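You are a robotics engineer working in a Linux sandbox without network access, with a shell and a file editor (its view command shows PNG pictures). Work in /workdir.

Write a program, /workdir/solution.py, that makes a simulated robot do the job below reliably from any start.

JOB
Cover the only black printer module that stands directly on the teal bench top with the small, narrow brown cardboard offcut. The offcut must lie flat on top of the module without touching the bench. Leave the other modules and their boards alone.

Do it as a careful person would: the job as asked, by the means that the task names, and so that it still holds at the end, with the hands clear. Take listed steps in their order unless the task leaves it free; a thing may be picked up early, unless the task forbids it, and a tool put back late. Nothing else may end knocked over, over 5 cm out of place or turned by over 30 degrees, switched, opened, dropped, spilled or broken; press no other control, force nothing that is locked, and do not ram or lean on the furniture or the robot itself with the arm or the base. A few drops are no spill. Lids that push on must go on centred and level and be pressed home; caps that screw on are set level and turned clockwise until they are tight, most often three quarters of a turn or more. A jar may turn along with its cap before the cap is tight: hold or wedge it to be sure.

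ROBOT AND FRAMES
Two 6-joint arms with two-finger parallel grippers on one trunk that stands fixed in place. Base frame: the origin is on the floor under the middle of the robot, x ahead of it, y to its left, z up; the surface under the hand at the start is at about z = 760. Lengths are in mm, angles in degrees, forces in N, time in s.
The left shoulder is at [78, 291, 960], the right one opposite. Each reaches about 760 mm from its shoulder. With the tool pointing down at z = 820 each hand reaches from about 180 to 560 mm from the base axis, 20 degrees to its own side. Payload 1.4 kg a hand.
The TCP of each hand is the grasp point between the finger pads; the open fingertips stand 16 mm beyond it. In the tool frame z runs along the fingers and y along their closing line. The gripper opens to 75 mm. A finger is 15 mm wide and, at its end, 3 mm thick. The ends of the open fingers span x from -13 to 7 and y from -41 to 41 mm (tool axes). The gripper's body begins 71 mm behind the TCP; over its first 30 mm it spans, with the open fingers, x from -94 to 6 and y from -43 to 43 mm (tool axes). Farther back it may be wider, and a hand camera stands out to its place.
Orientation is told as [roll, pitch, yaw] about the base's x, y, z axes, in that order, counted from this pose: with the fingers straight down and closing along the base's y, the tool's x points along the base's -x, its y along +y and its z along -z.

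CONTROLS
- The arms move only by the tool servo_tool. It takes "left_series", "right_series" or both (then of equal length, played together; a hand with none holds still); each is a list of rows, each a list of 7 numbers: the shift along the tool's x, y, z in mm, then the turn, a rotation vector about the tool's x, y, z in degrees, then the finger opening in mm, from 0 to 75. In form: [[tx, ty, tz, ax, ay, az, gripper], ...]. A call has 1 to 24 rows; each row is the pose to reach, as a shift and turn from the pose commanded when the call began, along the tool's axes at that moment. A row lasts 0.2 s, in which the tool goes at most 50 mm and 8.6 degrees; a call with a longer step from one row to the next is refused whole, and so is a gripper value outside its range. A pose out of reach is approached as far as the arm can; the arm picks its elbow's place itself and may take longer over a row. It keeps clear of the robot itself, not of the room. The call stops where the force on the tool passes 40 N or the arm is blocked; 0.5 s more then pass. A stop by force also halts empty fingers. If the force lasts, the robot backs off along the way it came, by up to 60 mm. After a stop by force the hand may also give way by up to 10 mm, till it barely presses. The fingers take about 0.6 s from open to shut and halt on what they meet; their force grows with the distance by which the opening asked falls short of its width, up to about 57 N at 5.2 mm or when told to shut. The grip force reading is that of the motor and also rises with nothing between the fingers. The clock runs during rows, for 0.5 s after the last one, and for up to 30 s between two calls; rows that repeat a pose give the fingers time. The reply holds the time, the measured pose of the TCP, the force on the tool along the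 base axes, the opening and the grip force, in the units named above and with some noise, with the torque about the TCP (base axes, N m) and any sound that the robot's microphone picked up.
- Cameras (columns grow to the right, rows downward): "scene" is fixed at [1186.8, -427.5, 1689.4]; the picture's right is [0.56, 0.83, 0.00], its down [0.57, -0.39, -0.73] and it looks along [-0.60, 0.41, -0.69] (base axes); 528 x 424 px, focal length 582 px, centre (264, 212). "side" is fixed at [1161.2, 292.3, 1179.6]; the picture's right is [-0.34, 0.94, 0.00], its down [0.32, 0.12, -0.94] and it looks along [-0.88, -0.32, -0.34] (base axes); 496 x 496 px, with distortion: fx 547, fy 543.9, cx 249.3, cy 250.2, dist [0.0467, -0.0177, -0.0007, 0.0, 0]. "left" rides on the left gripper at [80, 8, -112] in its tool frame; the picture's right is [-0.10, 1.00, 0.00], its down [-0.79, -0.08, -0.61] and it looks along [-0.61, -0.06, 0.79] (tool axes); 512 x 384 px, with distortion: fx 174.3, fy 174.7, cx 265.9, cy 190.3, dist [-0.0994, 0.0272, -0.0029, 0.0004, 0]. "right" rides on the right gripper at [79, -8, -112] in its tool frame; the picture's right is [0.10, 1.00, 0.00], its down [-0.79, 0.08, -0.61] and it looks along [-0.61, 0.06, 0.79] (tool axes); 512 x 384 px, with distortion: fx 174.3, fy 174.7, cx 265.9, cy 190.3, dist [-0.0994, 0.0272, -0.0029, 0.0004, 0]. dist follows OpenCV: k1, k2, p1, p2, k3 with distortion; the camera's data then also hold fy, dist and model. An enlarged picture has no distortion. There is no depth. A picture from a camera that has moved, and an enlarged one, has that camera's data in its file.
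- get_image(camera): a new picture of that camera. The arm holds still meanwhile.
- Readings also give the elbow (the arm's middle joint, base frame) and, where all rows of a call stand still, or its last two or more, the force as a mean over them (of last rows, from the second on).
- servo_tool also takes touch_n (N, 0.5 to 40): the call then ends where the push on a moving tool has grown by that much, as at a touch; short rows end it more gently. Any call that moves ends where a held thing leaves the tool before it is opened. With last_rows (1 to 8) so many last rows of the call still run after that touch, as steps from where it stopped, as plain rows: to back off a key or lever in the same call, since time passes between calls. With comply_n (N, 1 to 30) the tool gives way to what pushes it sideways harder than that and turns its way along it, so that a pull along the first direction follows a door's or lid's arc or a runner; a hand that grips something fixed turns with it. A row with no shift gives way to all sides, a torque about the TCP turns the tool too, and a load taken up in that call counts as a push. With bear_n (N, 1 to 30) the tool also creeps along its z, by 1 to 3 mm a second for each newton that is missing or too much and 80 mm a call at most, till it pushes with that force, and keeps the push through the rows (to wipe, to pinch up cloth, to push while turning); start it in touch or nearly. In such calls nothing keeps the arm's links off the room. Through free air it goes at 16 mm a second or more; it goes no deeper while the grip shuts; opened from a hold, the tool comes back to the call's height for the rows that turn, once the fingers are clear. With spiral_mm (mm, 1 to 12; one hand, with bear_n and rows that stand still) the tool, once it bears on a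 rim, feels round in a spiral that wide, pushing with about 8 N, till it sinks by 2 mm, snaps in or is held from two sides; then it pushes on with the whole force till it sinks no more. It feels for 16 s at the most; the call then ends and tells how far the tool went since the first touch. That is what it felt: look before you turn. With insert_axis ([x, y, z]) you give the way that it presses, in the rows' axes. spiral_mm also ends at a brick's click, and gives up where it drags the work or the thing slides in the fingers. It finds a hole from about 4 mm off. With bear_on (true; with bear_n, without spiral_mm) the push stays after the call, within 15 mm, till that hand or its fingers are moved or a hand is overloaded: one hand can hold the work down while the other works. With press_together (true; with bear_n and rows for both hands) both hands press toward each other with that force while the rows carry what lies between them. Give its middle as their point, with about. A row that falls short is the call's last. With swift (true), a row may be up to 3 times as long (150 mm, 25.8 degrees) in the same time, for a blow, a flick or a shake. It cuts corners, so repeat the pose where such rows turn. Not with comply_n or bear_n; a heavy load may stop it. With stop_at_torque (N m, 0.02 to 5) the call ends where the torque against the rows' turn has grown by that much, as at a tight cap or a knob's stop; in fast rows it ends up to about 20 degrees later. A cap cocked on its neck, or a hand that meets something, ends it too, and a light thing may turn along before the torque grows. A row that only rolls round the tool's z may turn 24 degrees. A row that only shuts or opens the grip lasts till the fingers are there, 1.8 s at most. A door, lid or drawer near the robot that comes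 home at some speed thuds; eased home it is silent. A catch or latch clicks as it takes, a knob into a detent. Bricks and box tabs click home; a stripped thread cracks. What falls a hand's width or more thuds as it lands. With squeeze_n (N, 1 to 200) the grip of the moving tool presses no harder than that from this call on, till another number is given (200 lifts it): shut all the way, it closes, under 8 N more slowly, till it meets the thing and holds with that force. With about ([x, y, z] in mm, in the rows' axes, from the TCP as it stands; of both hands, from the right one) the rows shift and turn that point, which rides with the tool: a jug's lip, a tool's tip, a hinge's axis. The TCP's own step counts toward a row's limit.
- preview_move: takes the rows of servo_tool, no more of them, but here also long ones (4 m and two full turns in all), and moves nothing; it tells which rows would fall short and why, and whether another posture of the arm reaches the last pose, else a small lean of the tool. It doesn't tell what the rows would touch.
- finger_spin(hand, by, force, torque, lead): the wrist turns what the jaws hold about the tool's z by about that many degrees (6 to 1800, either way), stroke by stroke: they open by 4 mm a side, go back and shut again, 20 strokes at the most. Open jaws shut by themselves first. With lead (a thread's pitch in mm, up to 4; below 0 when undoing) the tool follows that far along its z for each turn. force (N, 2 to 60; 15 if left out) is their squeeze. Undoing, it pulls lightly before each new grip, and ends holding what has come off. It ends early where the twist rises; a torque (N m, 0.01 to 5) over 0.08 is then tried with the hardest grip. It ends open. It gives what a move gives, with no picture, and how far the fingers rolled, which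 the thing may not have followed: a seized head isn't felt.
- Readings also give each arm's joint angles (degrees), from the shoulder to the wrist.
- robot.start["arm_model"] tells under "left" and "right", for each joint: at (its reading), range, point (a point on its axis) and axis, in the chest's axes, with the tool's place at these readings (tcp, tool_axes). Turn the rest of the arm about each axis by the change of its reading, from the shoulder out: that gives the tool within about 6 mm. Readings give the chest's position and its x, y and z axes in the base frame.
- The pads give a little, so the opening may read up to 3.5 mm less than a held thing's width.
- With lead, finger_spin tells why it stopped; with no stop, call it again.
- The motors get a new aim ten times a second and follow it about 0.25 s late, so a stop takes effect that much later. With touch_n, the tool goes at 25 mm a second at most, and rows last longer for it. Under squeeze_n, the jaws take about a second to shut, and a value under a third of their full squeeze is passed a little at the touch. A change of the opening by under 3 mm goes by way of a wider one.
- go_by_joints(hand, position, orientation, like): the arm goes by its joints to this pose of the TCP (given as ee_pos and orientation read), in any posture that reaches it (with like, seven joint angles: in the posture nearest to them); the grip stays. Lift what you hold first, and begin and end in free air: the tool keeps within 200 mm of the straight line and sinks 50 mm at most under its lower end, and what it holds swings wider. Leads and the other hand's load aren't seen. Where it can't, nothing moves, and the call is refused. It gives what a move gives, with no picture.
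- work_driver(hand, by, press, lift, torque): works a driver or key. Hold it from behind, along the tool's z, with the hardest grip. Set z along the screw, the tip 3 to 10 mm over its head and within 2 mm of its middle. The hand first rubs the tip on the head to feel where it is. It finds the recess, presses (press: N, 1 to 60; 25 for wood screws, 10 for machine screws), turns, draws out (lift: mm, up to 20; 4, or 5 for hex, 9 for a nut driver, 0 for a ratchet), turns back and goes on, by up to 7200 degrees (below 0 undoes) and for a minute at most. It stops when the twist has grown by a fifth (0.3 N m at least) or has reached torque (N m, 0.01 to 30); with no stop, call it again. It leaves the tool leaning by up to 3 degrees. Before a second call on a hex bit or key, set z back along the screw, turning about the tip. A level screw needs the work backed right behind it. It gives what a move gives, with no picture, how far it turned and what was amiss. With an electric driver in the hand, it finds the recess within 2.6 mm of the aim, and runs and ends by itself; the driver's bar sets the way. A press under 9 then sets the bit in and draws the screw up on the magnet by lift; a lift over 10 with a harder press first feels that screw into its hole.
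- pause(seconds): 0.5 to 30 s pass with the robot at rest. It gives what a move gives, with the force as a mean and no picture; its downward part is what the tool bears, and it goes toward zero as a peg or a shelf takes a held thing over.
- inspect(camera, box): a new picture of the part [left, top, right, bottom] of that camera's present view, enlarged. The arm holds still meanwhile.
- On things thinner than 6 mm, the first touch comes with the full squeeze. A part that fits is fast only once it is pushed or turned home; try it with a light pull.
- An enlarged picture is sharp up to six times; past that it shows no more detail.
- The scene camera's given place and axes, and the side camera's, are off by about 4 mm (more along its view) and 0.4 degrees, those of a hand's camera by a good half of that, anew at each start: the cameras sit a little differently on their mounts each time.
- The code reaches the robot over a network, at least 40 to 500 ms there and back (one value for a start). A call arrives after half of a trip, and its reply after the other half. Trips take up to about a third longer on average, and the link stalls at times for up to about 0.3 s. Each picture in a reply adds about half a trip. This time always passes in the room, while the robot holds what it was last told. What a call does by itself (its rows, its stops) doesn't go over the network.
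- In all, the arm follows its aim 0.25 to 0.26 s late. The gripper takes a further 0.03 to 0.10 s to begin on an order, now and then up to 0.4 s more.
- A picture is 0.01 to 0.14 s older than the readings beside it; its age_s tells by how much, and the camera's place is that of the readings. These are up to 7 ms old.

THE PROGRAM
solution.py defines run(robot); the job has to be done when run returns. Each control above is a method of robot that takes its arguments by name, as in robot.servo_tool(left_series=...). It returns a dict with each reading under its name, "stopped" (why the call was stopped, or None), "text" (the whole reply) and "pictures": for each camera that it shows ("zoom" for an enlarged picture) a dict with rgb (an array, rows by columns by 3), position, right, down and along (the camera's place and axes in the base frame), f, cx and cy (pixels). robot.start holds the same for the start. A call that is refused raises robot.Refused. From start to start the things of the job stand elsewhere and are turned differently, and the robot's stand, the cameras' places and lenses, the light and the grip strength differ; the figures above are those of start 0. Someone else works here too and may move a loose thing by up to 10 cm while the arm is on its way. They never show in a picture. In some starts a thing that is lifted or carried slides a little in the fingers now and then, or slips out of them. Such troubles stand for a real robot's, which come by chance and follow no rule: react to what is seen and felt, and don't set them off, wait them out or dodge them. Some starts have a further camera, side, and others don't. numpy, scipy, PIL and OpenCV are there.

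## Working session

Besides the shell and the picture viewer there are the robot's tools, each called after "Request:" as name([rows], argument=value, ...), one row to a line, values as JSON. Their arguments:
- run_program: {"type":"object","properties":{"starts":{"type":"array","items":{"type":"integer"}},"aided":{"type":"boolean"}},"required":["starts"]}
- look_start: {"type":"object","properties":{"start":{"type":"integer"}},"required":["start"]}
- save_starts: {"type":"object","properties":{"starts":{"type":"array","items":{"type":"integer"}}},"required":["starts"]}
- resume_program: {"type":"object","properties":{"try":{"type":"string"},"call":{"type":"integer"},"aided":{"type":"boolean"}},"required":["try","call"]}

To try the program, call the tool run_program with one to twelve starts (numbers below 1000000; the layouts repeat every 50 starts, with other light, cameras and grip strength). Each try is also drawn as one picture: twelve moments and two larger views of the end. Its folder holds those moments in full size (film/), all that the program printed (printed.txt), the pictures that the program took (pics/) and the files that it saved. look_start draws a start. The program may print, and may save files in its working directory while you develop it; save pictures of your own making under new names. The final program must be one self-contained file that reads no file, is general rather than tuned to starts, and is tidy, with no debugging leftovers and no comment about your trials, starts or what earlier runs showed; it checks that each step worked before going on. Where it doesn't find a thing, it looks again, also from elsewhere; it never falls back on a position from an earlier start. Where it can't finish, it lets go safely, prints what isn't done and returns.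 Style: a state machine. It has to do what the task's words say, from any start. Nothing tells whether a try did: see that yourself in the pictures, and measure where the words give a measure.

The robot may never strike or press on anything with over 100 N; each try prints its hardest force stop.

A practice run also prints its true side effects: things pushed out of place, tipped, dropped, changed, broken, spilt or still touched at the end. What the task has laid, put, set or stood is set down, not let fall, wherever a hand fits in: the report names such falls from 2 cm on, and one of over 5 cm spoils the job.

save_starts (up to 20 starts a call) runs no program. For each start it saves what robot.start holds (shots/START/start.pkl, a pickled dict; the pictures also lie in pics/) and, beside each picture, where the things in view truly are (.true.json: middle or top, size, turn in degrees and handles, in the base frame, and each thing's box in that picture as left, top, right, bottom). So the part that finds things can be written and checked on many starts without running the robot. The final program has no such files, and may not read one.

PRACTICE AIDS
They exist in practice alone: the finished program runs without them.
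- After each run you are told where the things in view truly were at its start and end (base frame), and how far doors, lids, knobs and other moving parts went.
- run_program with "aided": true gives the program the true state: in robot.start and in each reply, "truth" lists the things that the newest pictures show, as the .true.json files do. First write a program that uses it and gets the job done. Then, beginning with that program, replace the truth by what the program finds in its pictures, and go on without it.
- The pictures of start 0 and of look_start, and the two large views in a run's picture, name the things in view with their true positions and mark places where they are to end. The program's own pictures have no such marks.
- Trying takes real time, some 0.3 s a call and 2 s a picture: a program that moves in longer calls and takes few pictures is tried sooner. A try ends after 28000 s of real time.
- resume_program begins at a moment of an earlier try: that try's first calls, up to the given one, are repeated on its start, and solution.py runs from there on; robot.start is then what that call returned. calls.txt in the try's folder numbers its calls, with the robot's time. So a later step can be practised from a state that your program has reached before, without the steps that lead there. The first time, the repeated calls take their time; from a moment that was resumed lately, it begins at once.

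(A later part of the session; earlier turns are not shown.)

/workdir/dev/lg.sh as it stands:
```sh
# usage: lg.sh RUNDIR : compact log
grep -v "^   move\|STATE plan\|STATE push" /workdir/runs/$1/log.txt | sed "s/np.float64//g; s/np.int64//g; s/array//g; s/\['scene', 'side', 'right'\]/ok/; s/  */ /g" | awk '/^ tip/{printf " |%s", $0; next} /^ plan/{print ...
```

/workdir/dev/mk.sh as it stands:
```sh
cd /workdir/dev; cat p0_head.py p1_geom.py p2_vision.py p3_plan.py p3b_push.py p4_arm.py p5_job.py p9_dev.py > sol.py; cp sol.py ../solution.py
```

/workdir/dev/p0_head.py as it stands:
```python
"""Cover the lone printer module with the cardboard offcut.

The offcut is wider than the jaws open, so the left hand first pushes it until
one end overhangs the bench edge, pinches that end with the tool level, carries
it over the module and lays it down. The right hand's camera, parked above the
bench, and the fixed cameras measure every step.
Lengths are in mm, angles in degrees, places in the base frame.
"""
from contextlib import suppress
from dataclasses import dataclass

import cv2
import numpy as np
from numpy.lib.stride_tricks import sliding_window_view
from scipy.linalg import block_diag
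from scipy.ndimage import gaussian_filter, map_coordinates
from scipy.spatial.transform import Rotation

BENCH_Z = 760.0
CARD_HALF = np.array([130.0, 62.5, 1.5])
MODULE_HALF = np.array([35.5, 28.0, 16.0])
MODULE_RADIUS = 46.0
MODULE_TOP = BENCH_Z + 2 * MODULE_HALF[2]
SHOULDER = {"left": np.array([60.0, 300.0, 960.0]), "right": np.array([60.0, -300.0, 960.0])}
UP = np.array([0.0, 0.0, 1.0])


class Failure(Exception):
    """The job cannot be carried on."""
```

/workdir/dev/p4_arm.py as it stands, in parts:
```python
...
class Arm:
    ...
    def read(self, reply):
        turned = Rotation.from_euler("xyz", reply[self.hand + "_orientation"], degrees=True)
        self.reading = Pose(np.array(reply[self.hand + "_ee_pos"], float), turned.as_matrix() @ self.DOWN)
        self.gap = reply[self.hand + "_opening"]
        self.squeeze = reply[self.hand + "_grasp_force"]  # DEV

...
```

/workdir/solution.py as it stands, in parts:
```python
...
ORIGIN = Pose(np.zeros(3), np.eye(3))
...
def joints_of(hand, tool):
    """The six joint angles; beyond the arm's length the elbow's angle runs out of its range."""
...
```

```bash
cd /workdir/dev && cat p4_arm.py p5_job.py
```

```text
# -------------------------------------------------------------------- arms

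class Arm:
    """One arm: its commanded pose, its read pose, and the error its camera found in that."""
    DOWN = np.diag([-1.0, 1.0, -1.0])

    def __init__(self, robot, hand):
        self.robot, self.hand = robot, hand
        self.read(robot.start)
        self.command = self.reading
        self.opening = 75.0
        self.error = ORIGIN

    def read(self, reply):
        turned = Rotation.from_euler("xyz", reply[self.hand + "_orientation"], degrees=True)
        self.reading = Pose(np.array(reply[self.hand + "_ee_pos"], float), turned.as_matrix() @ self.DOWN)
        self.gap = reply[self.hand + "_opening"]
        self.squeeze = reply[self.hand + "_grasp_force"]  # DEV

    @property
    def tool(self):
        return self.reading @ self.error

    @property
    def tip_lag(self):
        return self.reading.to_base(TIP) - self.command.to_base(TIP)

    @property
    def gripping(self):
        """Whether something keeps the shut fingers apart."""
        return self.opening == 0 and self.gap > 0.6

    def travel(self, target):
        """Go to a pose through free air, well above the bench."""
        angles = Rotation.from_matrix(target.axes @ self.DOWN).as_euler("xyz", degrees=True)
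        self.error = ORIGIN
        try:
            self.read(self.robot.go_by_joints(hand=self.hand, position=target.point.tolist(), orientation=angles.tolist(),
                                              like=np.insert(joints_of(self.hand, target), 2, 0).tolist()))
            self.command = target
        except self.robot.Refused:
            self.move(target)
        return np.linalg.norm(self.reading.point - target.point) < 40

    def move(self, target, opening=None, step=20.0, rest=0):
        """Servo to a pose along an even change of posture; False if the arm was stopped."""
        first, last = posture_of(self.hand, self.command), posture_of(self.hand, target)
        path = tool_in(self.hand, np.linspace(first, last, 21))
        way = np.linalg.norm(np.diff(path.point, axis=0), axis=1).max() / step
        swing = np.linalg.norm(to_vector(np.swapaxes(path.axes[:-1], 1, 2) @ path.axes[1:]), axis=1).max() / (step / 5)
        opening = self.opening if opening is None else opening
        count = max(1, int(np.ceil(20 * max(way, swing))), int(abs(opening - self.opening) / step))
        shares = np.minimum(np.arange(1, count + rest + 1) / count, 1)
        openings = self.opening + shares * (opening - self.opening)
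        for part in np.array_split(np.arange(len(shares)), -(-len(shares) // 24)):
            path = tool_in(self.hand, first + shares[part, None] * (last - first))
            steps = self.command.inverse() @ path
            rows = np.column_stack([steps.point, to_vector(steps.axes), np.clip(openings[part], 0, 75)])
            reply = self.robot.servo_tool(**{self.hand + "_series": rows.tolist()})
            self.read(reply)
            self.opening = round(openings[part[-1]], 2)
            self.command = self.reading if reply["stopped"] else path[-1]
            log("   move", self.hand, reply["clock"], self.reading.point, "lag", difference(self.reading, self.command), "F", reply[self.hand + "_ft_force"], "j", joints_of(self.hand, self.reading), "o", self.gap, self.squeeze, reply["stopped"] or "", extra(reply))  # DEV
            if reply["stopped"]:
                return False
        return True

    def steer(self, target, tolerance=3.0, step=12.0):
        """Bring the tool itself, which trails its command, to a pose; False if it won't get there."""
        for _ in range(6):
            change = difference(target, self.tool)
            if np.linalg.norm(change[:3]) < tolerance and np.linalg.norm(change[3:]) < tolerance / 2:
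                break
            if not self.move(self.command.nudged(change), step=step):
                return False
        return np.linalg.norm(target.point - self.tool.point) < 3 * tolerance

    def rise(self, height):
        return self.command.point[2] >= height or self.move(raised(self.command, height))

    def shut(self):
        self.move(self.command, opening=0, step=6)
        self.move(self.command, opening=0, rest=3)

    def feel_down(self, z):
        """Lower the fingertip until it stays behind its command, on a surface near that height."""
        free_lag = self.tip_lag[2]
        depth = self.tool.to_base(TIP)[2] - z + 10
        for _ in range(5):
            if not self.move(self.command.shifted(-depth * UP), step=6):
                return False
            depth = 10 - (self.tip_lag[2] - free_lag)
            if depth < 3:
                return True
        return False


# --------------------------------------------------------------------- job

def lookout(place, heading, pitch):
    """The tool pose that puts a hand's camera at a place."""
    axes = tool_axes(heading, pitch, 0)
    return Pose(np.array(place, float) - axes @ HAND_CAMERA, axes)


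LOOKOUTS = [{"left": lookout([230, 330, 1170], -35, 52), "right": lookout([200, -385, 1150], 36, 45)},
            {"left": lookout([240, 260, 1190], -15, 50), "right": lookout([230, -240, 1160], 40, 50)},
            {"left": lookout([260, 420, 1120], -20, 50), "right": lookout([200, -390, 1160], 15, 56)}]
BENCH_MIDDLE = np.array([560.0, 0.0, BENCH_Z + CARD_HALF[2]])
TRAVEL_Z, CARRY_HOVER, PRESS_LAG = BENCH_Z + 150, 65.0, 14.0
ON_BENCH = np.array([15, 15, 0.1, 0.02, 0.02, 8])
OFF_BENCH = np.array([15, 15, 12, 5, 5, 6])
AS_SEEN = np.array([1, 1, 0.1, 0.02, 0.02, 0.3])


def lies_flat(card, z):
    return card.tilt < 3.5 and abs(card.point[2] - CARD_HALF[2] - z) < 12


class Job:
    """The state machine: each state is a method that returns the next state's name."""
    VISITS = {"survey": 10, "plan": 140, "touch_down": 24, "push": 110, "pinch": 8,
              "carry": 8, "lay": 6, "put_back": 4, "verify": 6}

    def __init__(self, robot):
        self.eyes = Eyes(robot)
        self.arms = {hand: Arm(robot, hand) for hand in SHOULDER}
        self.posts = dict.fromkeys(SHOULDER)  # the lookout at which each idle hand stands
        self.site = self.planner = None
        self.card, self.spread = None, ON_BENCH  # the offcut as last seen; how it may differ next
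        self.stroke, self.touching = None, False  # the push under way
        self.pinch_poses = None  # the tool before and at the pinch
        self.goal = None  # the offcut, still held, as it meets the module
        self.hold = None  # the held offcut in the tool's frame
        self.picked = self.lifted = None  # the commands before and after lifting it

    def run(self):
        state, visits = "survey", dict.fromkeys(self.VISITS, 0)
        while state != "done":
            visits[state] += 1
            if visits[state] > self.VISITS[state]:
                raise Failure(f"the step '{state}' keeps going wrong")
            log("STATE", state)  # DEV
            state = getattr(self, state)()

    def withdraw(self):
        """Leave the offcut resting somewhere, with both hands clear of it."""
        self.lift_finger()
        if self.hold is not None:
            self.put_back()
        for arm in self.arms.values():
            arm.rise(TRAVEL_Z)

    # Looking

    @property
    def watchers(self):
        return self.eyes.fixed + [hand for hand, post in self.posts.items() if post is not None]

    @property
    def aligned_watchers(self):
        return [name for name in self.watchers if self.eyes.cameras[name].aligned]

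    def station(self, hand, post):
        """Park a hand, open, where its camera overlooks the bench."""
        if self.posts[hand] is not post:
            arm = self.take(hand)
            arm.rise(TRAVEL_Z)
            arm.travel(post)
            arm.move(arm.command, opening=75)
            self.eyes.hand_moved(hand)
            self.posts[hand] = post

    def take(self, hand):
        """Put a hand to work: its camera no longer watches."""
        self.posts[hand] = None
        return self.arms[hand]

    def look_for_card(self, guess, half=160):
        """Measure the offcut near a guess, failing that anywhere round it; False if unseen."""
        card = self.eyes.card(self.watchers, guess, self.spread)
        return self.note_card(card or self.search_round(guess.point, half))

    def search_round(self, centre, half):
        for name in sorted(self.watchers, key=["scene", "right", "side", "left"].index):
            guess = search_card(self.eyes.glance(name), centre, half)
            card = guess and self.eyes.card(self.watchers, guess, self.spread)
            if card:
                return card
        return None

    def note_card(self, card):
        report_card(self, card)  # DEV
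        if card and self.hold is None and lies_flat(card, BENCH_Z):
            card, self.spread = lying(card.point, card.yaw), ON_BENCH
        self.card = card
        return card is not None

    def card_stayed(self):
        """Look at the resting offcut again; False if it is no longer where it was."""
        before = self.card
        return (self.look_for_card(before) and flat_length(self.card.point - before.point) < 10
                and abs(wrap(self.card.yaw - before.yaw, 180)) < 5)

    def card_held(self):
        """Look at the offcut in the hand, from other lookouts if need be."""
        tool = self.arms["left"].tool
        for post in [self.posts["right"]] + [posts["right"] for posts in LOOKOUTS[::-1]]:
            self.station("right", post)
            if self.look_for_card(tool @ self.hold):
                grip = self.card.to_local(tool.point)
                log("   grip", grip, "tilt %.1f" % self.card.tilt, difference(self.card, tool @ self.hold))  # DEV
                if abs(grip[2]) < 25 and card_gap(self.card, tool.point) < 20:
                    self.hold = tool.inverse() @ self.card
                    return True
            if not self.arms["left"].gripping:
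                break
        return False

    def card_covers(self):
        """Whether the offcut lies flat at the module's height and all round over it."""
        return (lies_flat(self.card, MODULE_TOP)
                and card_gap(self.card, self.site.module) < 5 - MODULE_RADIUS)

    def find_module(self):
        """The module's middle, or None; once seen, it is looked for only near that place."""
        centre, half = (self.site.module, 130) if self.site else (BENCH_MIDDLE, 450)
        views = [self.eyes.glance(name) for name in self.aligned_watchers if name != "side"]
        for guess in module_candidates(views, centre, half)[:6]:
            module = self.eyes.module(self.watchers, guess)
            if module is not None:
                return module
        return None

    def module_gone(self):
        """Whether a camera shows bare bench where the module stood."""
        module = self.site.module
        views = [self.eyes.zoom(name, module, 90) for name in self.aligned_watchers]
        core = level_grid(module, 0, 15, 5, module[2])
        log("   bare", [round(float(view.sample(view.teal & ~view.black, core).mean()), 2) for view in views if view])  # DEV
        return any(view.sample(view.teal & ~view.black, core).mean() > 0.7 for view in views if view)

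    def find_edge(self):
        for name in ("right", "scene", "side"):
            if name in self.aligned_watchers:
                view = self.eyes.zoom(name, self.card.point, 280)
                edge = view and fit_edge(view, self.card.point)
                if edge:
                    return edge
        return None

    def find_site(self):
        """Measure the module, the bench's edge and the other things; None if one is missing."""
        module = self.find_module()
        if self.site:
            module, edge = self.site.module if module is None else module, self.site.edge
        else:
            edge = self.find_edge()
        report_site(self, module, edge)  # DEV
        if module is None or edge is None:
            return None
        views = [self.eyes.glance(name) for name in self.aligned_watchers]
        return Site(edge, Clutter(views, self.card, module, edge), module)

    def register(self, arm):
        """Find where the tool truly is from its camera's view of the offcut."""
        self.eyes.hand_moved(arm.hand)
        view = self.eyes.glance(arm.hand)
        if self.eyes.card([arm.hand], self.card, AS_SEEN):
            arm.error = arm.reading.inverse() @ view.pose @ view.told.inverse() @ arm.reading
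        log("   register", view.camera.aligned, difference(arm.tool, arm.reading))  # DEV

    # Moving

    def approach(self, hand, tool, opening):
        """Bring a hand to a pose above its work, the other hand watching."""
        for other in SHOULDER:
            if other != hand and self.posts[other] is None:
                self.station(other, LOOKOUTS[0][other])
        arm = self.take(hand)
        arm.rise(TRAVEL_Z)
        return arm.travel(raised(tool, TRAVEL_Z)) and arm.move(tool, opening=opening)

    def lift_finger(self):
        """Ease the fingertip off the bench and back from the offcut, then raise it."""
        if self.touching:
            arm = self.arms[self.stroke.hand]
            arm.move(arm.command.shifted(arm.tip_lag), step=10)
            arm.move(arm.command.shifted(45 * UP - 20 * self.stroke.way), step=10)
            arm.rise(TRAVEL_Z)
            self.touching = False

    def let_go(self):
        """Open the left hand and draw it level off the offcut's end, then up."""
        arm = self.arms["left"]
        arm.move(arm.command, opening=max(arm.opening, LAY_OPENING), step=4, rest=3)
        self.hold = None
        arm.move(backed(arm.command, RETREAT), step=8)
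        arm.rise(TRAVEL_Z)

    # States

    def survey(self):
        """Find the offcut, the module and the bench's edge, from other lookouts if need be."""
        self.lift_finger()
        for posts in LOOKOUTS:
            for hand, post in posts.items():
                self.station(hand, post)
            site = self.note_card(self.search_round(BENCH_MIDDLE, 450)) and self.find_site()
            if site:
                self.site, self.planner = site, PushPlanner(site)
                dev_clutter(self)  # DEV
                return "verify" if self.card_covers() else "plan"
        raise Failure("the offcut, the module or the bench's edge was not found")

    def plan(self):
        """Choose between pinching the offcut where it lies and pushing it on."""
        if self.card is None:
            return "survey"
        card = lying(self.card.point, self.card.yaw)
        tools, readies, (merit,) = pinch_options("left", card[None], self.site)
        self.pinch_poses, cost, strokes = (readies[0], tools[0]), pinch_cost(merit), []
        if self.touching:
            tip = self.arms[self.stroke.hand].tool.to_base(TIP)
            strokes += self.planner.go_on(card, tip, self.stroke)
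        if cost > CONTACT_COST["left"] and not (strokes and strokes[0].cost < self.stroke.cost - 5):
            strokes += self.planner.start(card)
        stroke = min((stroke for stroke in strokes if stroke.cost < cost), key=lambda stroke: stroke.cost, default=None)
        log("   plan merit %.2f" % merit, stroke and (stroke.hand, stroke.style, stroke.normal, self.card.to_local(stroke.contact)[:2].round(), round(float(heading_of(stroke.way))), stroke.length, round(stroke.cost), stroke.fresh))  # DEV
        if stroke is None or stroke.fresh:
            self.lift_finger()
        if stroke is None:
            return "pinch" if cost < HOPELESS else "survey"
        self.stroke = stroke
        return "touch_down" if stroke.fresh else "push"

    def touch_down(self):
        """Set the shut fingertips on the bench beside the offcut."""
        stroke, arm = self.stroke, self.arms[self.stroke.hand]
        tip = stroke.contact - START_GAP * stroke.way
        tool = pushing_tools(stroke.hand, tip, stroke.way, stroke.style)[0]
        if not self.approach(stroke.hand, tool.shifted(55 * UP), 0):
            return "survey"
        if not self.card_stayed():
            return "plan"
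        self.register(arm)
        arm.move(arm.command.shifted(tip + 25 * UP - arm.tool.to_base(TIP)), step=12)
        arm.move(arm.command.shifted(at_height(tip - arm.tool.to_base(TIP), 0)), step=12)
        self.touching = True
        if arm.feel_down(BENCH_Z) and self.card_stayed():
            log("   down", arm.tool.to_base(TIP) - tip)  # DEV
            return "push"
        self.lift_finger()
        return "plan"

    def push(self):
        """Slide the fingertip a short way and see where the offcut went."""
        stroke, arm = self.stroke, self.arms[self.stroke.hand]
        length = min(stroke.length, 45)
        gap = max(card_gap(self.card, arm.tool.to_base(TIP)) - 6, 0) + 10 * stroke.fresh
        tip = at_height(arm.command.to_base(TIP) + (length + gap) * stroke.way,
                        arm.reading.to_base(TIP)[2] - PRESS_LAG)
        moved = arm.move(pushing_tools(stroke.hand, tip, stroke.way, stroke.style)[0], step=8)
        self.look_for_card(self.card.shifted(0.6 * length * stroke.way))
        log("   tip", self.card and self.card.to_local(arm.tool.to_base(TIP)))  # DEV
        if not moved:
            self.lift_finger()
        return "plan"

    def pinch(self):
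        """Slide the open fingers over the overhanging end, shut them and lift."""
        arm, (ready, tool) = self.arms["left"], self.pinch_poses
        if not self.approach("left", ready.shifted(HOVER * UP), PINCH_OPENING):
            return "survey"
        if not self.card_stayed():
            return "plan"
        self.register(arm)
        if not (arm.steer(ready, 4) and self.card_stayed() and arm.steer(tool)):
            self.let_go()
            return "survey"
        self.hold, self.spread = squared(self.card.inverse() @ tool).inverse(), OFF_BENCH
        self.picked = arm.command
        arm.shut()
        droop = max(0, -2 * CARD_HALF[0] * tool.axes[2, 2])
        arm.move(arm.command.shifted((75 + droop) * UP), step=10)
        self.lifted = arm.command
        return "carry" if self.card_held() else "put_back"

    def carry(self):
        """Take the offcut to a hover over the module."""
        arm = self.arms["left"]
        module = self.find_module()
        report_site(self, module, None)  # DEV
        if module is not None:
            self.site.module = module
        self.goal = lay_options("left", squared(self.hold.inverse())[None], self.site)[0][0]
        arrived = arm.move(self.goal.shifted(CARRY_HOVER * UP) @ self.hold.inverse(), step=14)
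        if not self.card_held():
            return "put_back"
        if arrived and not self.module_gone():
            return "lay"
        arm.move(self.lifted, step=14)
        return "carry"

    def lay(self):
        """Lower the offcut onto the module under the cameras' eyes and let it go."""
        arm = self.arms["left"]
        for height, tolerance in ((LAY_HOVER, 8), (12, 4), (0, 4)):
            for tries_left in range(6, -1, -1):
                change = difference(self.goal.shifted(height * UP), self.card) * [1, 1, 1, 1, 1, 0]
                miss = max(np.linalg.norm(change[:3]) / tolerance, np.linalg.norm(change[3:]) / 2)
                log("   lay", height, change)  # DEV
                if miss < 1 or not tries_left:
                    break
                arm.move(self.card.nudged(change) @ self.card.inverse() @ arm.command, step=6)
                if not self.card_held():
                    return "put_back"
            if miss > 4:
                arm.rise(MODULE_TOP + CARRY_HOVER)
                return "carry"
        self.let_go()
        return "verify"

    def put_back(self):
        """Free the left hand; an offcut that it may still hold goes back where it was taken."""
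        arm = self.arms["left"]
        if arm.gripping:
            arm.rise(MODULE_TOP + CARRY_HOVER)
            arm.move(self.lifted, step=14)
            arm.move(self.picked, step=8)
        self.let_go()
        return "survey"

    def verify(self):
        """With the hand away, check that the offcut lies flat and centred on the module."""
        self.station("left", LOOKOUTS[0]["left"])
        rest = Pose(at_height(self.site.module, MODULE_TOP + CARD_HALF[2]), turn("z", self.card.yaw))
        seen = self.look_for_card(rest)
        log("   verify", self.card and (self.card.point - rest.point, self.card.tilt))  # DEV
        return "done" if seen and self.card_covers() else "survey"


def run(robot):
    job = Job(robot)
    try:
        job.run()
        print("The offcut lies flat on the module.")
    except (Failure, robot.Refused) as trouble:
        print(f"Not done: the offcut does not cover the module ({trouble}).")
        with suppress(robot.Refused):
            job.withdraw()
```

```bash
cd /workdir/dev && cat p9_dev.py p9b_faults.py lg2.sh sm.py; ls /workdir /workdir/runs | head -60
```

```text
# DEV hooks
np.set_printoptions(precision=1, suppress=True, linewidth=220)
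TRUTH = {}
STATES = []
def log(*a):
    if a[0] == "STATE":
        STATES.append(a[1])
    with open("log.txt", "a") as f:
        print(*[np.round(x, 1) if isinstance(x, (float, np.floating)) else x for x in a], file=f)
def extra(reply):
    return [l for l in reply["text"].split("\n") if "short" in l or "sound" in l or "reach" in l] or ""
def true_card():
    c = TRUTH.get("cardboard offcut")
    return c and (np.array(c["centre"]), c["yaw"], c.get("tilt"))
def report_card(job, card):
    t = true_card()
    e = job.site and card and (round(float(job.site.edge.along(card.point))), round(float(job.site.edge.inside(card.point))), round(float(wrap(card.yaw - 135, 180))))
    log("   card", card and card.point, card and card.tilt, e, "err", t and card and card.point - t[0], t and card and wrap(card.yaw - t[1], 180), t and t[2], USED[0])
def report_site(job, module, edge):
    m = TRUTH.get("printer module")
    log("   module", module, "err", None if m is None or module is None else ((module - m["centre"]) @ turn("z", m["yaw"]))[:2] + [0, 10.5], "edge", edge and (round(float(edge.heading), 1), round(float(edge.offset)), round(float(edge.inside(job.card.point)))), {n: c.fix for n, c in job.eyes.cameras.items() if n in SHOULDER})
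def dev_look(job, tag):
    for n in job.eyes.fixed:
        job.eyes.zoom(n, job.arms["left"].tool.point, 200)
    job.eyes.glance("left")
    log("   look", tag, true_card())
def dev_clutter(job):
    im = np.uint8(np.clip(job.site.clutter.distance * 3, 0, 255)); C = job.site.clutter
    cv2.polylines(im, [np.int32((job.card.to_base(box_corners(CARD_HALF))[:4] - C.CENTRE + C.HALF)[:, :2] / C.STEP)], True, 128)
    cv2.polylines(im, [np.int32((job.site.edge.place(np.array([-600, 1200.]), 0) - C.CENTRE + C.HALF)[:, :2] / C.STEP)], True, 128)
    cv2.imwrite("clutter.png", im[::-1, ::-1].T)
USED = [None]
_commit = Eyes.commit
def commit(self, views, state, doubt):
    USED[0] = [v.camera.name for v in views]
    _commit(self, views, state, doubt)
Eyes.commit = commit
class Spy:
    def __init__(s, robot):
        s.robot = robot
    def __getattr__(s, name):
        f = getattr(s.robot, name)
        if name in ("start", "Refused"):
            return f
        def call(**kw):
            r = f(**kw)
            t = r.get("truth") or []
            for x in (t if isinstance(t, list) else t["things"]):
                TRUTH[x["name"]] = x
            return r
        return call
_run = run
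def run(robot):
    STATES.clear(); TRUTH.clear()
    _run(Spy(robot))
    print("".join({"survey": "S", "plan": "", "touch_down": "T", "push": ".", "pinch": "P", "carry": "C", "lay": "L", "put_back": "B", "verify": "V"}.get(x, "[" + x + "]") for x in STATES))


# DEV fault injection, chosen by layout
FAULTS = {(376, 107): "noside", (692, 214): "noside", (409, 1): "right", (520, 134): "dropmid", (416, 40): "lean", (494, 110): "side", (470, 135): "blind", (593, 165): "abort"}
_run2 = run
def run(robot):
    t = robot.start["truth"]; t = t if isinstance(t, list) else t["things"]
    c = [x for x in t if x["name"] == "cardboard offcut"][0]["centre"]
    mode = next((m for k, m in FAULTS.items() if abs(k[0] - c[0]) + abs(k[1] - c[1]) < 4), None)
    print("fault:", mode)
    once = [True]
    def first():
        r = once[0]; once[0] = False
        return r
    if mode == "noside":
        init = Eyes.__init__
        class R:
            start = {"pictures": {k: v for k, v in robot.start["pictures"].items() if k != "side"}}
        def new(self, rob):
            init(self, R); self.robot = rob
        Eyes.__init__ = new
    if mode == "right":
        CONTACT_COST.update(left=140.0, right=40.0)
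    if mode == "dropmid":
        carry = Job.carry
        def new(self):
            if first():
                arm = self.arms["left"]
                goal = lay_options("left", squared(self.hold.inverse())[None], self.site)[0][0].shifted(65 * UP) @ self.hold.inverse()
                arm.move(tool_in("left", 0.55 * posture_of("left", arm.command) + 0.45 * posture_of("left", goal)))
                arm.move(arm.command, opening=60); arm.move(backed(arm.command, 60)); arm.move(arm.command, opening=0)
            return carry(self)
        Job.carry = new
    if mode in ("lean", "side"):
        lay = Job.lay
        def new(self):
            if first():
                away = direction(heading_of(self.goal.point - self.arms["left"].tool.point))
                self.goal = self.goal.shifted(-70 * away if mode == "lean" else 45 * np.cross(UP, away))
            return lay(self)
        Job.lay = new
    if mode == "blind":
        lay = Job.lay
        def new(self):
            if first():
                self.look_for_card = lambda *a: self.note_card(None)
                r = lay(self)
                del self.look_for_card
                return r
            return lay(self)
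        Job.lay = new
    if mode == "abort":
        def new(self):
            raise Failure("test")
        Job.lay = new
    _run2(robot)
sh lg.sh $1 300 | sed 's/ plan merit/m/; s/\[.scene., .side.\]/scsi/; s/\[.scene., .right.\]/scri/; s/ card \[[^]]*\]//; s/\[ */[/g; s/(//g; s/)//g' | cut -c1-${2:-150}
import sys,glob,re,numpy as np,collections
np.set_printoptions(precision=1,suppress=True,linewidth=200)
num=lambda s:np.array(s.split(),float)
for d in sorted(glob.glob(f'/workdir/runs/{sys.argv[1]}_*'),key=lambda d:int(d.split('start')[1])):
    L=open(d+'/log.txt').read().split('\n'); used=collections.Counter(); errs=[]; ins=[]; st=''; notes=[]; grips=[]
    for l in L:
        if l.startswith('STATE'): st=l[6:]
        if l.startswith('   card None'): notes.append('lost@'+st)
        elif l.startswith('   card'):
            used[''.join(x[:2] for x in eval(l[l.rindex('['):]))]+=1
            m=re.search(r'err \[(.*?)\]',l)
            if m: errs.append(num(m[1]))
            m=re.search(r'\((-?\d+), (-?\d+), (-?\d+)\)',l)
            if m: ins.append(int(m[2]))
        if l.startswith('   register False'): notes.append('noreg@'+st)
        if 'stopped' in l: notes.append(('left' if 'held thing' in l else 'STOP')+'@'+st)
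        if 'short' in l or 'sound' in l: notes.append('SND@'+st)
        if l.startswith('   grip'): grips.append(num(l.split('[')[1].split(']')[0]))
        if l.startswith('   module'): notes.append('mod'+(re.search(r'err (\[.*?\]|None)',l)[1].replace('  ',' ') if 'err [' in l else ('NONE' if 'module None' in l else '')))
        if l.startswith('   verify'): notes.append(re.sub(r'array|np.float64|\d{4,}| ','',l[9:]))
        if l.startswith('   lay merit'): notes.append('lay'+l[12:])
    print(d.split('_')[1],dict(used),'maxerr',np.abs(errs).max(0) if errs else '','minin',min(ins) if ins else '','grip',grips and (grips[0],np.ptp(grips,axis=0),len(grips)),'\n     ',' '.join(notes))
/workdir:
dev
pics
runs
shots
solution.py
start0

/workdir/runs:
003_start0
004_start0
005_start0
006_start0
007_start0
008_start0
009_start1
009_start11
009_start12
009_start18
009_start19
009_start2
009_start24
009_start28
009_start5
009_start7
010_start1
010_start12
010_start18
010_start2
010_start24
010_start28
010_start5
010_start7
011_start1
012_start0
012_start12
012_start2
012_start4
013_start1
013_start18
013_start7
014_start1
014_start16
014_start18
014_start7
015_start10
015_start12
015_start3
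015_start5
015_start6
015_start7
015_start8
015_start9
016_start11
016_start13
016_start14
016_start15
016_start16
016_start17
016_start18
```

```bash
cd /workdir/dev; sh mk.sh; python3 sm.py 020; for d in ../runs/020_*; do echo $d $(cat $d/printed.txt | tr '\n' ' '); done; grep -c "move right" ../runs/020_start102/log.txt; grep "plan merit" ../runs/020_start102/log.txt | cut -c1-150
```

```text
start100 {'scsileri': 3, 'siri': 1, 'scsiri': 13, 'scsi': 8} maxerr [2.1 4.9 1. ] minin 55 grip (array([111. , -42.9,   2.7]), array([ 8. , 53.3, 13.9]), 7) 
      mod[-0.3 1.8] mod[-1.8 2.3] lost@lay lost@lay lost@lay lost@lay mod[-1.5 2.6] mod[-4. -2.] (([0.9,-0.5,0.5]),(0.))
start102 {'scsileri': 2, 'scsile': 15, 'scsiri': 7} maxerr [3.5 4.  1. ] minin 55 grip (array([108.2,  20.2,  -1.5]), array([1.8, 0.8, 3.5]), 5) 
      mod[-3.8 -1. ] mod[-2.1 -5.3] (([1.3,-1.9,0.5]),(0.))
start103 {'scsileri': 3, 'scsi': 5, 'scsiri': 19, 'sc': 1} maxerr [ 5.5  9.3 14.7] minin 48 grip (array([107.3,  22.5,   1.1]), array([ 75. , 202.4,  98.9]), 7) 
      mod[-1.6 4.7] left@pinch mod[-4.4 4.1] mod[-4.5 1.2] left@pinch mod[-5.4 -0.2] (([0.6,-0.1,-0.2]),(0.))
start106 {'scsileri': 4, 'siri': 4, 'scsiri': 39, 'scsile': 7, 'sile': 1} maxerr [3.9 3.2 1.8] minin 63 grip (array([-108.5,   -4.6,   -2.2]), array([219.1,  49.9,   2.6]), 15) 
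      mod[-1.1 1.4] mod[ 1.7 -0.4] (([-15.9,72.3,-6.6]),(11.)) mod[ 1.7 -0.4] mod[0. 2.] (([0.1,-1.9,1.1]),(0.))
start111 {'scsileri': 4, 'scsiri': 36, 'scsi': 2, 'scsile': 4, 'scle': 2} maxerr [7.6 3.  2. ] minin 57 grip (array([112.2, -32.5,   0.8]), array([5. , 8.1, 1.9]), 10) 
      mod[ 2.3 -4.4] mod[ 6.4 -3.1] (([45.9,-0.6,-2.1]),(12.)) mod[ 7. -5.9] left@pinch mod[ 9. -4.3] (([0.2,0.5,0.6]),(0.))
start112 {'scleri': 2, 'sc': 4, 'scri': 7} maxerr [2.  1.9 2. ] minin 53 grip (array([-108.2,   41.3,    0.3]), array([ 4.4,  4. , 13.2]), 5) 
      mod[ 2.3 -1.3] mod[10.2 -2.2] (([0.,-0.7,-2.]),(0.))
start113 {'scsileri': 1, 'scsiri': 5, 'scsi': 3} maxerr [2.9 6.9 1.1] minin 58 grip (array([103.8,  41.9,  -2. ]), array([4.6, 0.8, 1.1]), 2) 
      mod[ 0.5 -1.6] mod[ 0.4 -3.2]
start114 {'scleri': 2, 'scri': 11, 'sc': 12} maxerr [14.1  3.1  2. ] minin 57 grip (array([-110.2,   37.6,    1.3]), array([2.4, 6.7, 1.3]), 5) 
      mod[2.8 2.1] mod[5.3 5.8] (([1.6,-1.6,-1.9]),(0.))
../runs/020_start100 fault: blind The offcut lies flat on the module. STT........PCLBSPCLV
../runs/020_start102 fault: right The offcut lies flat on the module. STT...T......PCLV
../runs/020_start103 fault: dropmid The offcut lies flat on the module. ST....PCBST......PCLV
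../runs/020_start106 fault: lean The offcut lies flat on the module. STT....T......PCLVST.......T......PCLV
../runs/020_start111 fault: side The offcut lies flat on the module. ST..PCLVST....TT...T......T...PCLV
../runs/020_start112 fault: noside The offcut lies flat on the module. ST..PCLV
../runs/020_start113 fault: abort Not done: the offcut does not cover the module (test). ST..PCL
../runs/020_start114 fault: noside The offcut lies flat on the module. ST.........T...PCLV
33
   plan merit -1.16 ('right', array([ 30,  30, -40]), np.int64(-90), array([26., 62.]), 5, np.float64(130.0), 256, True)
   plan merit -2.81 ('right', array([30, 30,  0]), np.int64(-90), array([78., 62.]), -11, np.float64(90.0), 238, True)
   plan merit -2.74 ('right', array([30, 30,  0]), np.int64(-90), array([77., 62.]), -21, np.float64(80.0), 192, False)
   plan merit -2.98 ('right', array([30, 30,  0]), np.int64(-90), array([44., 63.]), -31, np.float64(30.0), 187, False)
   plan merit -3.03 ('right', array([ 42,  20, -40]), np.int64(0), array([-130.,  -40.]), 102, np.float64(210.0), 181, True)
   plan merit -2.99 ('right', array([ 42,  20, -40]), np.int64(0), array([-130.,  -35.]), 112, np.float64(180.0), 125, False)
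   plan merit -2.55 ('right', array([ 42,  20, -40]), np.int64(0), array([-130.,  -15.]), 112, np.float64(130.0), 109, False)
   plan merit -2.55 ('right', array([ 42,  20, -40]), np.int64(0), array([-130.,   -2.]), 112, np.float64(90.0), 98, False)
   plan merit -0.51 ('right', array([ 42,  20, -40]), np.int64(0), array([-130.,    9.]), 107, np.float64(50.0), 82, False)
   plan merit 0.19 ('right', array([ 42,  20, -40]), np.int64(0), array([-130.,   14.]), 122, np.float64(10.0), 60, False)
   plan merit 0.68 None
```

```bash
cd /workdir/dev && sh lg2.sh ../runs/020_start111 170 | sed -n '/STATE lay/,$p' | head -120; cat lg.sh
```

```text
STATE lay
 lay 35.0 [41.5 10.5 -34.1 0.3 0.7 -0. ]
 5.9 263, 356, -21 err [-4.8 -1.7 0.7] -0.7 6 ok
 grip [115.5 -37.2 0.8] tilt 5.9 [-1.1 -1.7 -0.7 0. 0. -0.1]
 lay 35.0 [1.7 4.1 -2.5 0.2 -0.3 -0. ]
 lay 12 [1.7 4.1 -25.5 0.2 -0.3 -0. ]
 6.6 267, 355, -21 err [-5. -1.1 0. ] 0.2 7 ok
 grip [115.5 -36.7 1.2] tilt 6.6 [0.4 0.2 -0.4 0. 0.1 0. ]
 lay 12 [-0.1 0.6 3.2 -0.1 -1.1 -0. ]
 lay 0 [-0.1 0.6 -8.8 -0.1 -1.1 -0. ]
 6.1 267, 353, -21 err [-4.9 -1.3 -0.1] -0.7 6 ok
 grip [115.4 -36.9 0.7] tilt 6.1 [-0.3 -0.1 0.4 0. 0. -0. ]
 lay 0 [0.9 -0.3 1.3 -0.1 0.1 -0. ]
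STATE verify
 12.3 264, 359, -20 err [-6.9 -1.7 0.4] -0.3 12 ['scene', 'side', 'right']
 verify [45.9, -0.6, -2.1], 12.276845725765188
STATE survey
 12.4 263, 358, -20 err [-7.6 -2.1 0.1] -0.2 12 ['scene', 'side', 'right']
 module [523.2 -194.1 776. ] err [7. -5.9] edge -44.9, 182, 358 {'right': [-6.6, -9.3, 0.7, -2.4, -4.2, 4.1], 'left': [-2.9, 0.4, -5. , 0.4, -0.2, 0.5]} |m -3.02 'right',
STATE touch_down
 12.6 263, 359, -20 err [-7.4 -2.4 0.2] -0.4 12 ['scene', 'side', 'left']
 register True [-10.5 -1.1 2.5 -1.2 4.2 2.5]
 12.6 263, 359, -20 err [-7.3 -2.4 0.2] -0.4 12 ['scene', 'side', 'left']
 down [5. 0.1 5.3]
 17.5 267, 337, -14 err [-6.5 -2.1 -0.5] -0.7 18 ['scene', 'side', 'left'] | tip [-135.6 -32.9 9.1] |m -3.02 'right', [30, 20, -40], 0, [-136., -33.], 100, 130.0, 271, Fa
 22.8 269, 303, -5 err [-5.5 -0.7 -0.3] -0.6 23 ['scene', 'left'] | tip [-133.2 -36.9 10.6] |m -3.02 'right', [30, 20, -40], 0, [-140., -37.], 105, 100.0, 235, False
 25.0 265, 279, 6 err [-3.9 0.1 -0.3] -1.0 25 ['scene', 'left'] | tip [-130.2 -43.7 10.5] |m -3.02 'right', [30, 20, -40], 0, [-142., -44.], 105, 30.0, 287, False
 29.5 264, 266, 12 err [-4.4 0.3 0.3] -0.7 30 ['scene', 'side', 'left'] | tip [-103.3 -58.2 4.4] |m -3.02 [30, 20, 0], -90, [26., 38.], 42, 120.0, 291, True
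STATE touch_down
 25.9 272, 265, 15 err [-4.7 1.4 0.8] 0.3 26 ok
 register True [-2.2 0.6 -3.3 1.6 -0.4 -0.2]
 18.1 285, 262, 19 err [-4.7 1.4 0.7] -0.3 18 ok |m -3.02 [42, 20, -40], -90, [27., 52.], 34, 120.0, 257, True
STATE touch_down
 21.4 285, 262, 18 err [-4.3 1.7 1.6] -0.4 22 ok
 register True [-0.6 2.2 -1.2 1.5 -0.5 0.4]
 11.8 291, 261, 17 err [-4.4 2. 1.1] -0.0 12 ok
 down [2.4 -3.4 3. ]
 0.1 351, 261, 21 err [-4.2 1.7 2. ] -0.5 0 ok | tip [26.4 91. 1.8] |m -3.02 [42, 20, -40], -90, [26., 63.], 39, 30.0, 205, False
 375, 259, 21 err [-5.7 0.1 0.5] -0.5 0 ok | tip [7.3 66.9 3.1] |m -3.02 [42, 20, -40], -90, [7., 63.], 54, 260.0, 192, False
 389, 257, 21 err [-5.4 0.1 0.5] 0.2 0 ok | tip [-9.4 30.1 3.4] |m -3.02 [42, 10, -40], -90, [-26., 62.], 66, 230.0, 184, True
STATE touch_down
 389, 257, 21 err [-5.6 0.1 0.5] 0.2 0 ok
 register True [-3. -1.6 -5. 0.3 1.3 -0. ]
 389, 257, 21 err [-5.6 0.1 0.5] 0.2 0 ok
 down [4.5 1.9 -2.9]
 419, 242, 26 err [-5.1 -0.5 0.5] -0.7 0 ok | tip [-30.6 71.5 -3.7] |m -3.02 [42, 10, -40], -90, [-31., 63.], 76, 190.0, 133, False
 459, 215, 33 err [-4.8 -0.2 0.5] -0.9 0 ok | tip [-26.2 72.6 -5.1] |m -2.98 [42, 10, -40], -90, [-26., 63.], 71, 140.0, 119, False
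 497, 189, 39 err [-4.1 -0.9 0.5] 0.0 0 ok | tip [-29.5 72. -5. ] |m -2.99 [42, 10, -40], -90, [-30., 62.], 76, 90.0, 108, False
 532, 159, 46 err [-4.3 -1.2 0.5] -0.5 0 ok | tip [-31.1 72.7 -5.1] |m -2.89 [42, 10, -40], -90, [-31., 63.], 76, 40.0, 95, False
 560, 133, 51 err [-3.7 -0.5 0.5] -0.5 0 ok | tip [-34.2 72.3 -5.3] |m -2.61 [42, 10, -40], -90, [-34., 63.], 81, 10.0, 87, False
 567, 125, 53 err [-3.2 -0.9 -0.5] 0.2 0 ok | tip [-34.4 73.6 -5.1] |m -2.61 [15, 10, 0], -90, [52., 62.], 98, 120.0, 73, True
STATE touch_down
 571, 121, 54 err [-3.5 -0.1 0.5] 0.1 0 ok
 register True [-3.8 -0.3 -2.6 1.1 0. 0.2]
 571, 121, 54 err [-3.5 0. 0.5] 0.1 0 ok
 down [-0.3 -0.7 -0.8]
 591, 106, 50 err [-3.2 -0.4 -0.5] -0.4 0 ok | tip [47.7 69.2 -2. ] |m -1.61 [15, 10, 0], -90, [48., 63.], 118, 90.0, 30, False
 615, 80, 41 err [-3. -0.3 0.5] -0.3 0 ok | tip [50.8 69.6 -1.6] |m 0.44 [15, 10, 0], -90, [51., 63.], 118, 50.0, 25, False
 636, 59, 32 err [-3.3 -0.3 0.5] 0.1 0 ok | tip [61.7 69. -2.1] |m 0.75 None
STATE pinch
 640, 57, 30 err [-3.4 -0.3 0.5] -0.7 0 ok
 register True [1.4 -2.2 -0. -1. -0.3 1.1]
 640, 57, 30 err [-3.4 -0.4 0.5] -0.7 0 ok
 10.7 643, 57, 30 err [-3. -0.2 -0.1] -0.3 11 ok
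 grip [110.5 -30.9 -0.7] tilt 10.7 [-0. 2.3 -0.5 0.4 0.6 -0.3]
STATE carry
 module [507.7 -169.9 776. ] err [9. -4.3] edge None {'right': [-5.5, -11.4, 1.8, -2.4, -4. , 4.1], 'left': [1.7, -4.6, -0.5, -1. , -0.3, 1.1]}
 5.9 235, 303, -12 err [-7.4 -3. 0.1] -0.1 6 ok
 grip [112.8 -37.3 -0.6] tilt 5.9 [-4.1 -5.4 -0.8 0.4 -0.5 -0. ]
 bare [0.0, 0.0, 0.0]
STATE lay
 lay 35.0 [-0.9 6.1 -29.9 0.7 -1.1 -0. ]
 6.5 233, 298, -12 err [-7.4 -3. 0.6] -0.2 7 ok
 grip [113.8 -39. -0.7] tilt 6.5 [-1.1 -1.7 -0.1 0. -0. -0.1]
 lay 35.0 [3. 4.1 0.6 -0.2 -0.8 -0. ]
 lay 12 [3. 4.1 -22.4 -0.2 -0.8 -0. ]
 5.8 239, 298, -12 err [-7. -2.9 0.8] -0.2 6 ok
 grip [113.9 -38.7 -0.6] tilt 5.8 [0.1 0. -0.1 -0. 0.1 -0.1]
 lay 12 [-0.3 -0.1 1.5 0.2 0. -0. ]
 lay 0 [-0.3 -0.1 -10.5 0.2 0. -0. ]
 6.1 238, 297, -12 err [-6.4 -2.6 0.7] -0.2 6 ok
 grip [113.7 -38.7 -0.6] tilt 6.1 [-0.1 0.2 0.1 -0. 0. 0. ]
 lay 0 [0.1 -0.3 -1.4 -0.1 -0. -0. ]
STATE verify
 0.1 239, 298, -12 err [-6.1 -2.4 1.1] -0.3 0 ['scene', 'side', 'right']
 verify [0.2, 0.5, 0.6], 0.10339038913426138
# usage: lg.sh RUNDIR : compact log
grep -v "^   move\|STATE plan\|STATE push" /workdir/runs/$1/log.txt | sed "s/np.float64//g; s/np.int64//g; s/array//g; s/\['scene', 'side', 'right'\]/ok/; s/  */ /g" | awk '/^ tip/{printf " |%s", $0; next} /^ plan/{printf " |%s", $0; next} {printf "\n%s", $0}' | sed "s/ 761.5\] 0.0/]/; s/.left., //" | cut -c1-${2:-220}
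```

```bash
cd /workdir/dev && cat > mkfinal.py <<'EOF'
import ast, re, sys
parts = "p0_head p1_geom p2_vision p3_plan p3b_push p4_arm p5_job".split()
texts = ["".join(l for l in open(f"/workdir/dev/{p}.py") if not l.rstrip().endswith("# DEV")).strip("\n") for p in parts]
src = "\n\n\n".join(texts) + "\n"
open("/workdir/dev/final.py", "w").write(src)
tree = ast.parse(src)
for n, l in enumerate(src.split("\n"), 1):
    if len(l) > 120 or l != l.rstrip(): print("long/trailing", n, len(l), l[:80])
defined = set()
for n in ast.walk(tree):
    if isinstance(n, (ast.FunctionDef, ast.ClassDef)): defined.add(n.name)
    if isinstance(n, ast.Name) and isinstance(n.ctx, ast.Store): defined.add(n.id)
    if isinstance(n, ast.Attribute) and isinstance(n.ctx, ast.Store): defined.add(n.attr)
    if isinstance(n, ast.alias): defined.add(n.asname or n.name)
    if isinstance(n, ast.arg): defined.add(n.arg)
used = {n.id for n in ast.walk(tree) if isinstance(n, ast.Name) and isinstance(n.ctx, ast.Load)} | {n.attr for n in ast.walk(tree) if isinstance(n, ast.Attribute) and isinstance(n.ctx, ast.Load)}
print("unused:", sorted(defined - used))
import builtins
print("undefined:", sorted({n.id for n in ast.walk(tree) if isinstance(n, ast.Name) and isinstance(n.ctx, ast.Load)} - defined - set(dir(builtins))))
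print("suspect:", re.findall(r"truth|log\(|report_|dev_|open\(|DEV", src), "lines", src.count("\n"))
if len(sys.argv) > 1: open("/workdir/solution.py", "w").write(src)
EOF
python3 mkfinal.py
```

```text
long/trailing 998 122             self.read(self.robot.go_by_joints(hand=self.hand, position=target.po
unused: ['_', '__getitem__', '__init__', '__matmul__', 'carry', 'lay', 'pinch', 'plan', 'survey', 'touch_down', 'verify']
undefined: ['trouble']
suspect: [] lines 1397
```

```bash
cd /workdir/dev && python3 - <<'EOF'
p='p4_arm.py'; s=open(p).read()
old='''        try:
            self.read(self.robot.go_by_joints(hand=self.hand, position=target.point.tolist(), orientation=angles.tolist(),
                                              like=np.insert(joints_of(self.hand, target), 2, 0).tolist()))
'''
new='''        like = np.insert(joints_of(self.hand, target), 2, 0)
        try:
            self.read(self.robot.go_by_joints(hand=self.hand, position=target.point.tolist(),
                                              orientation=angles.tolist(), like=like.tolist()))
'''
assert old in s
s=s.replace(old,new).replace('''        self.error = ORIGIN
        like = np.insert(joints_of(self.hand, target), 2, 0)
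''','''        like = np.insert(joints_of(self.hand, target), 2, 0)
        self.error = ORIGIN
''')
open(p,'w').write(s)
EOF
python3 mkfinal.py; sh mk.sh; python3 -c "import ast;ast.parse(open('/workdir/solution.py').read())"
```

```text
unused: ['_', '__getitem__', '__init__', '__matmul__', 'carry', 'lay', 'pinch', 'plan', 'survey', 'touch_down', 'verify']
undefined: ['trouble']
suspect: [] lines 1398
```

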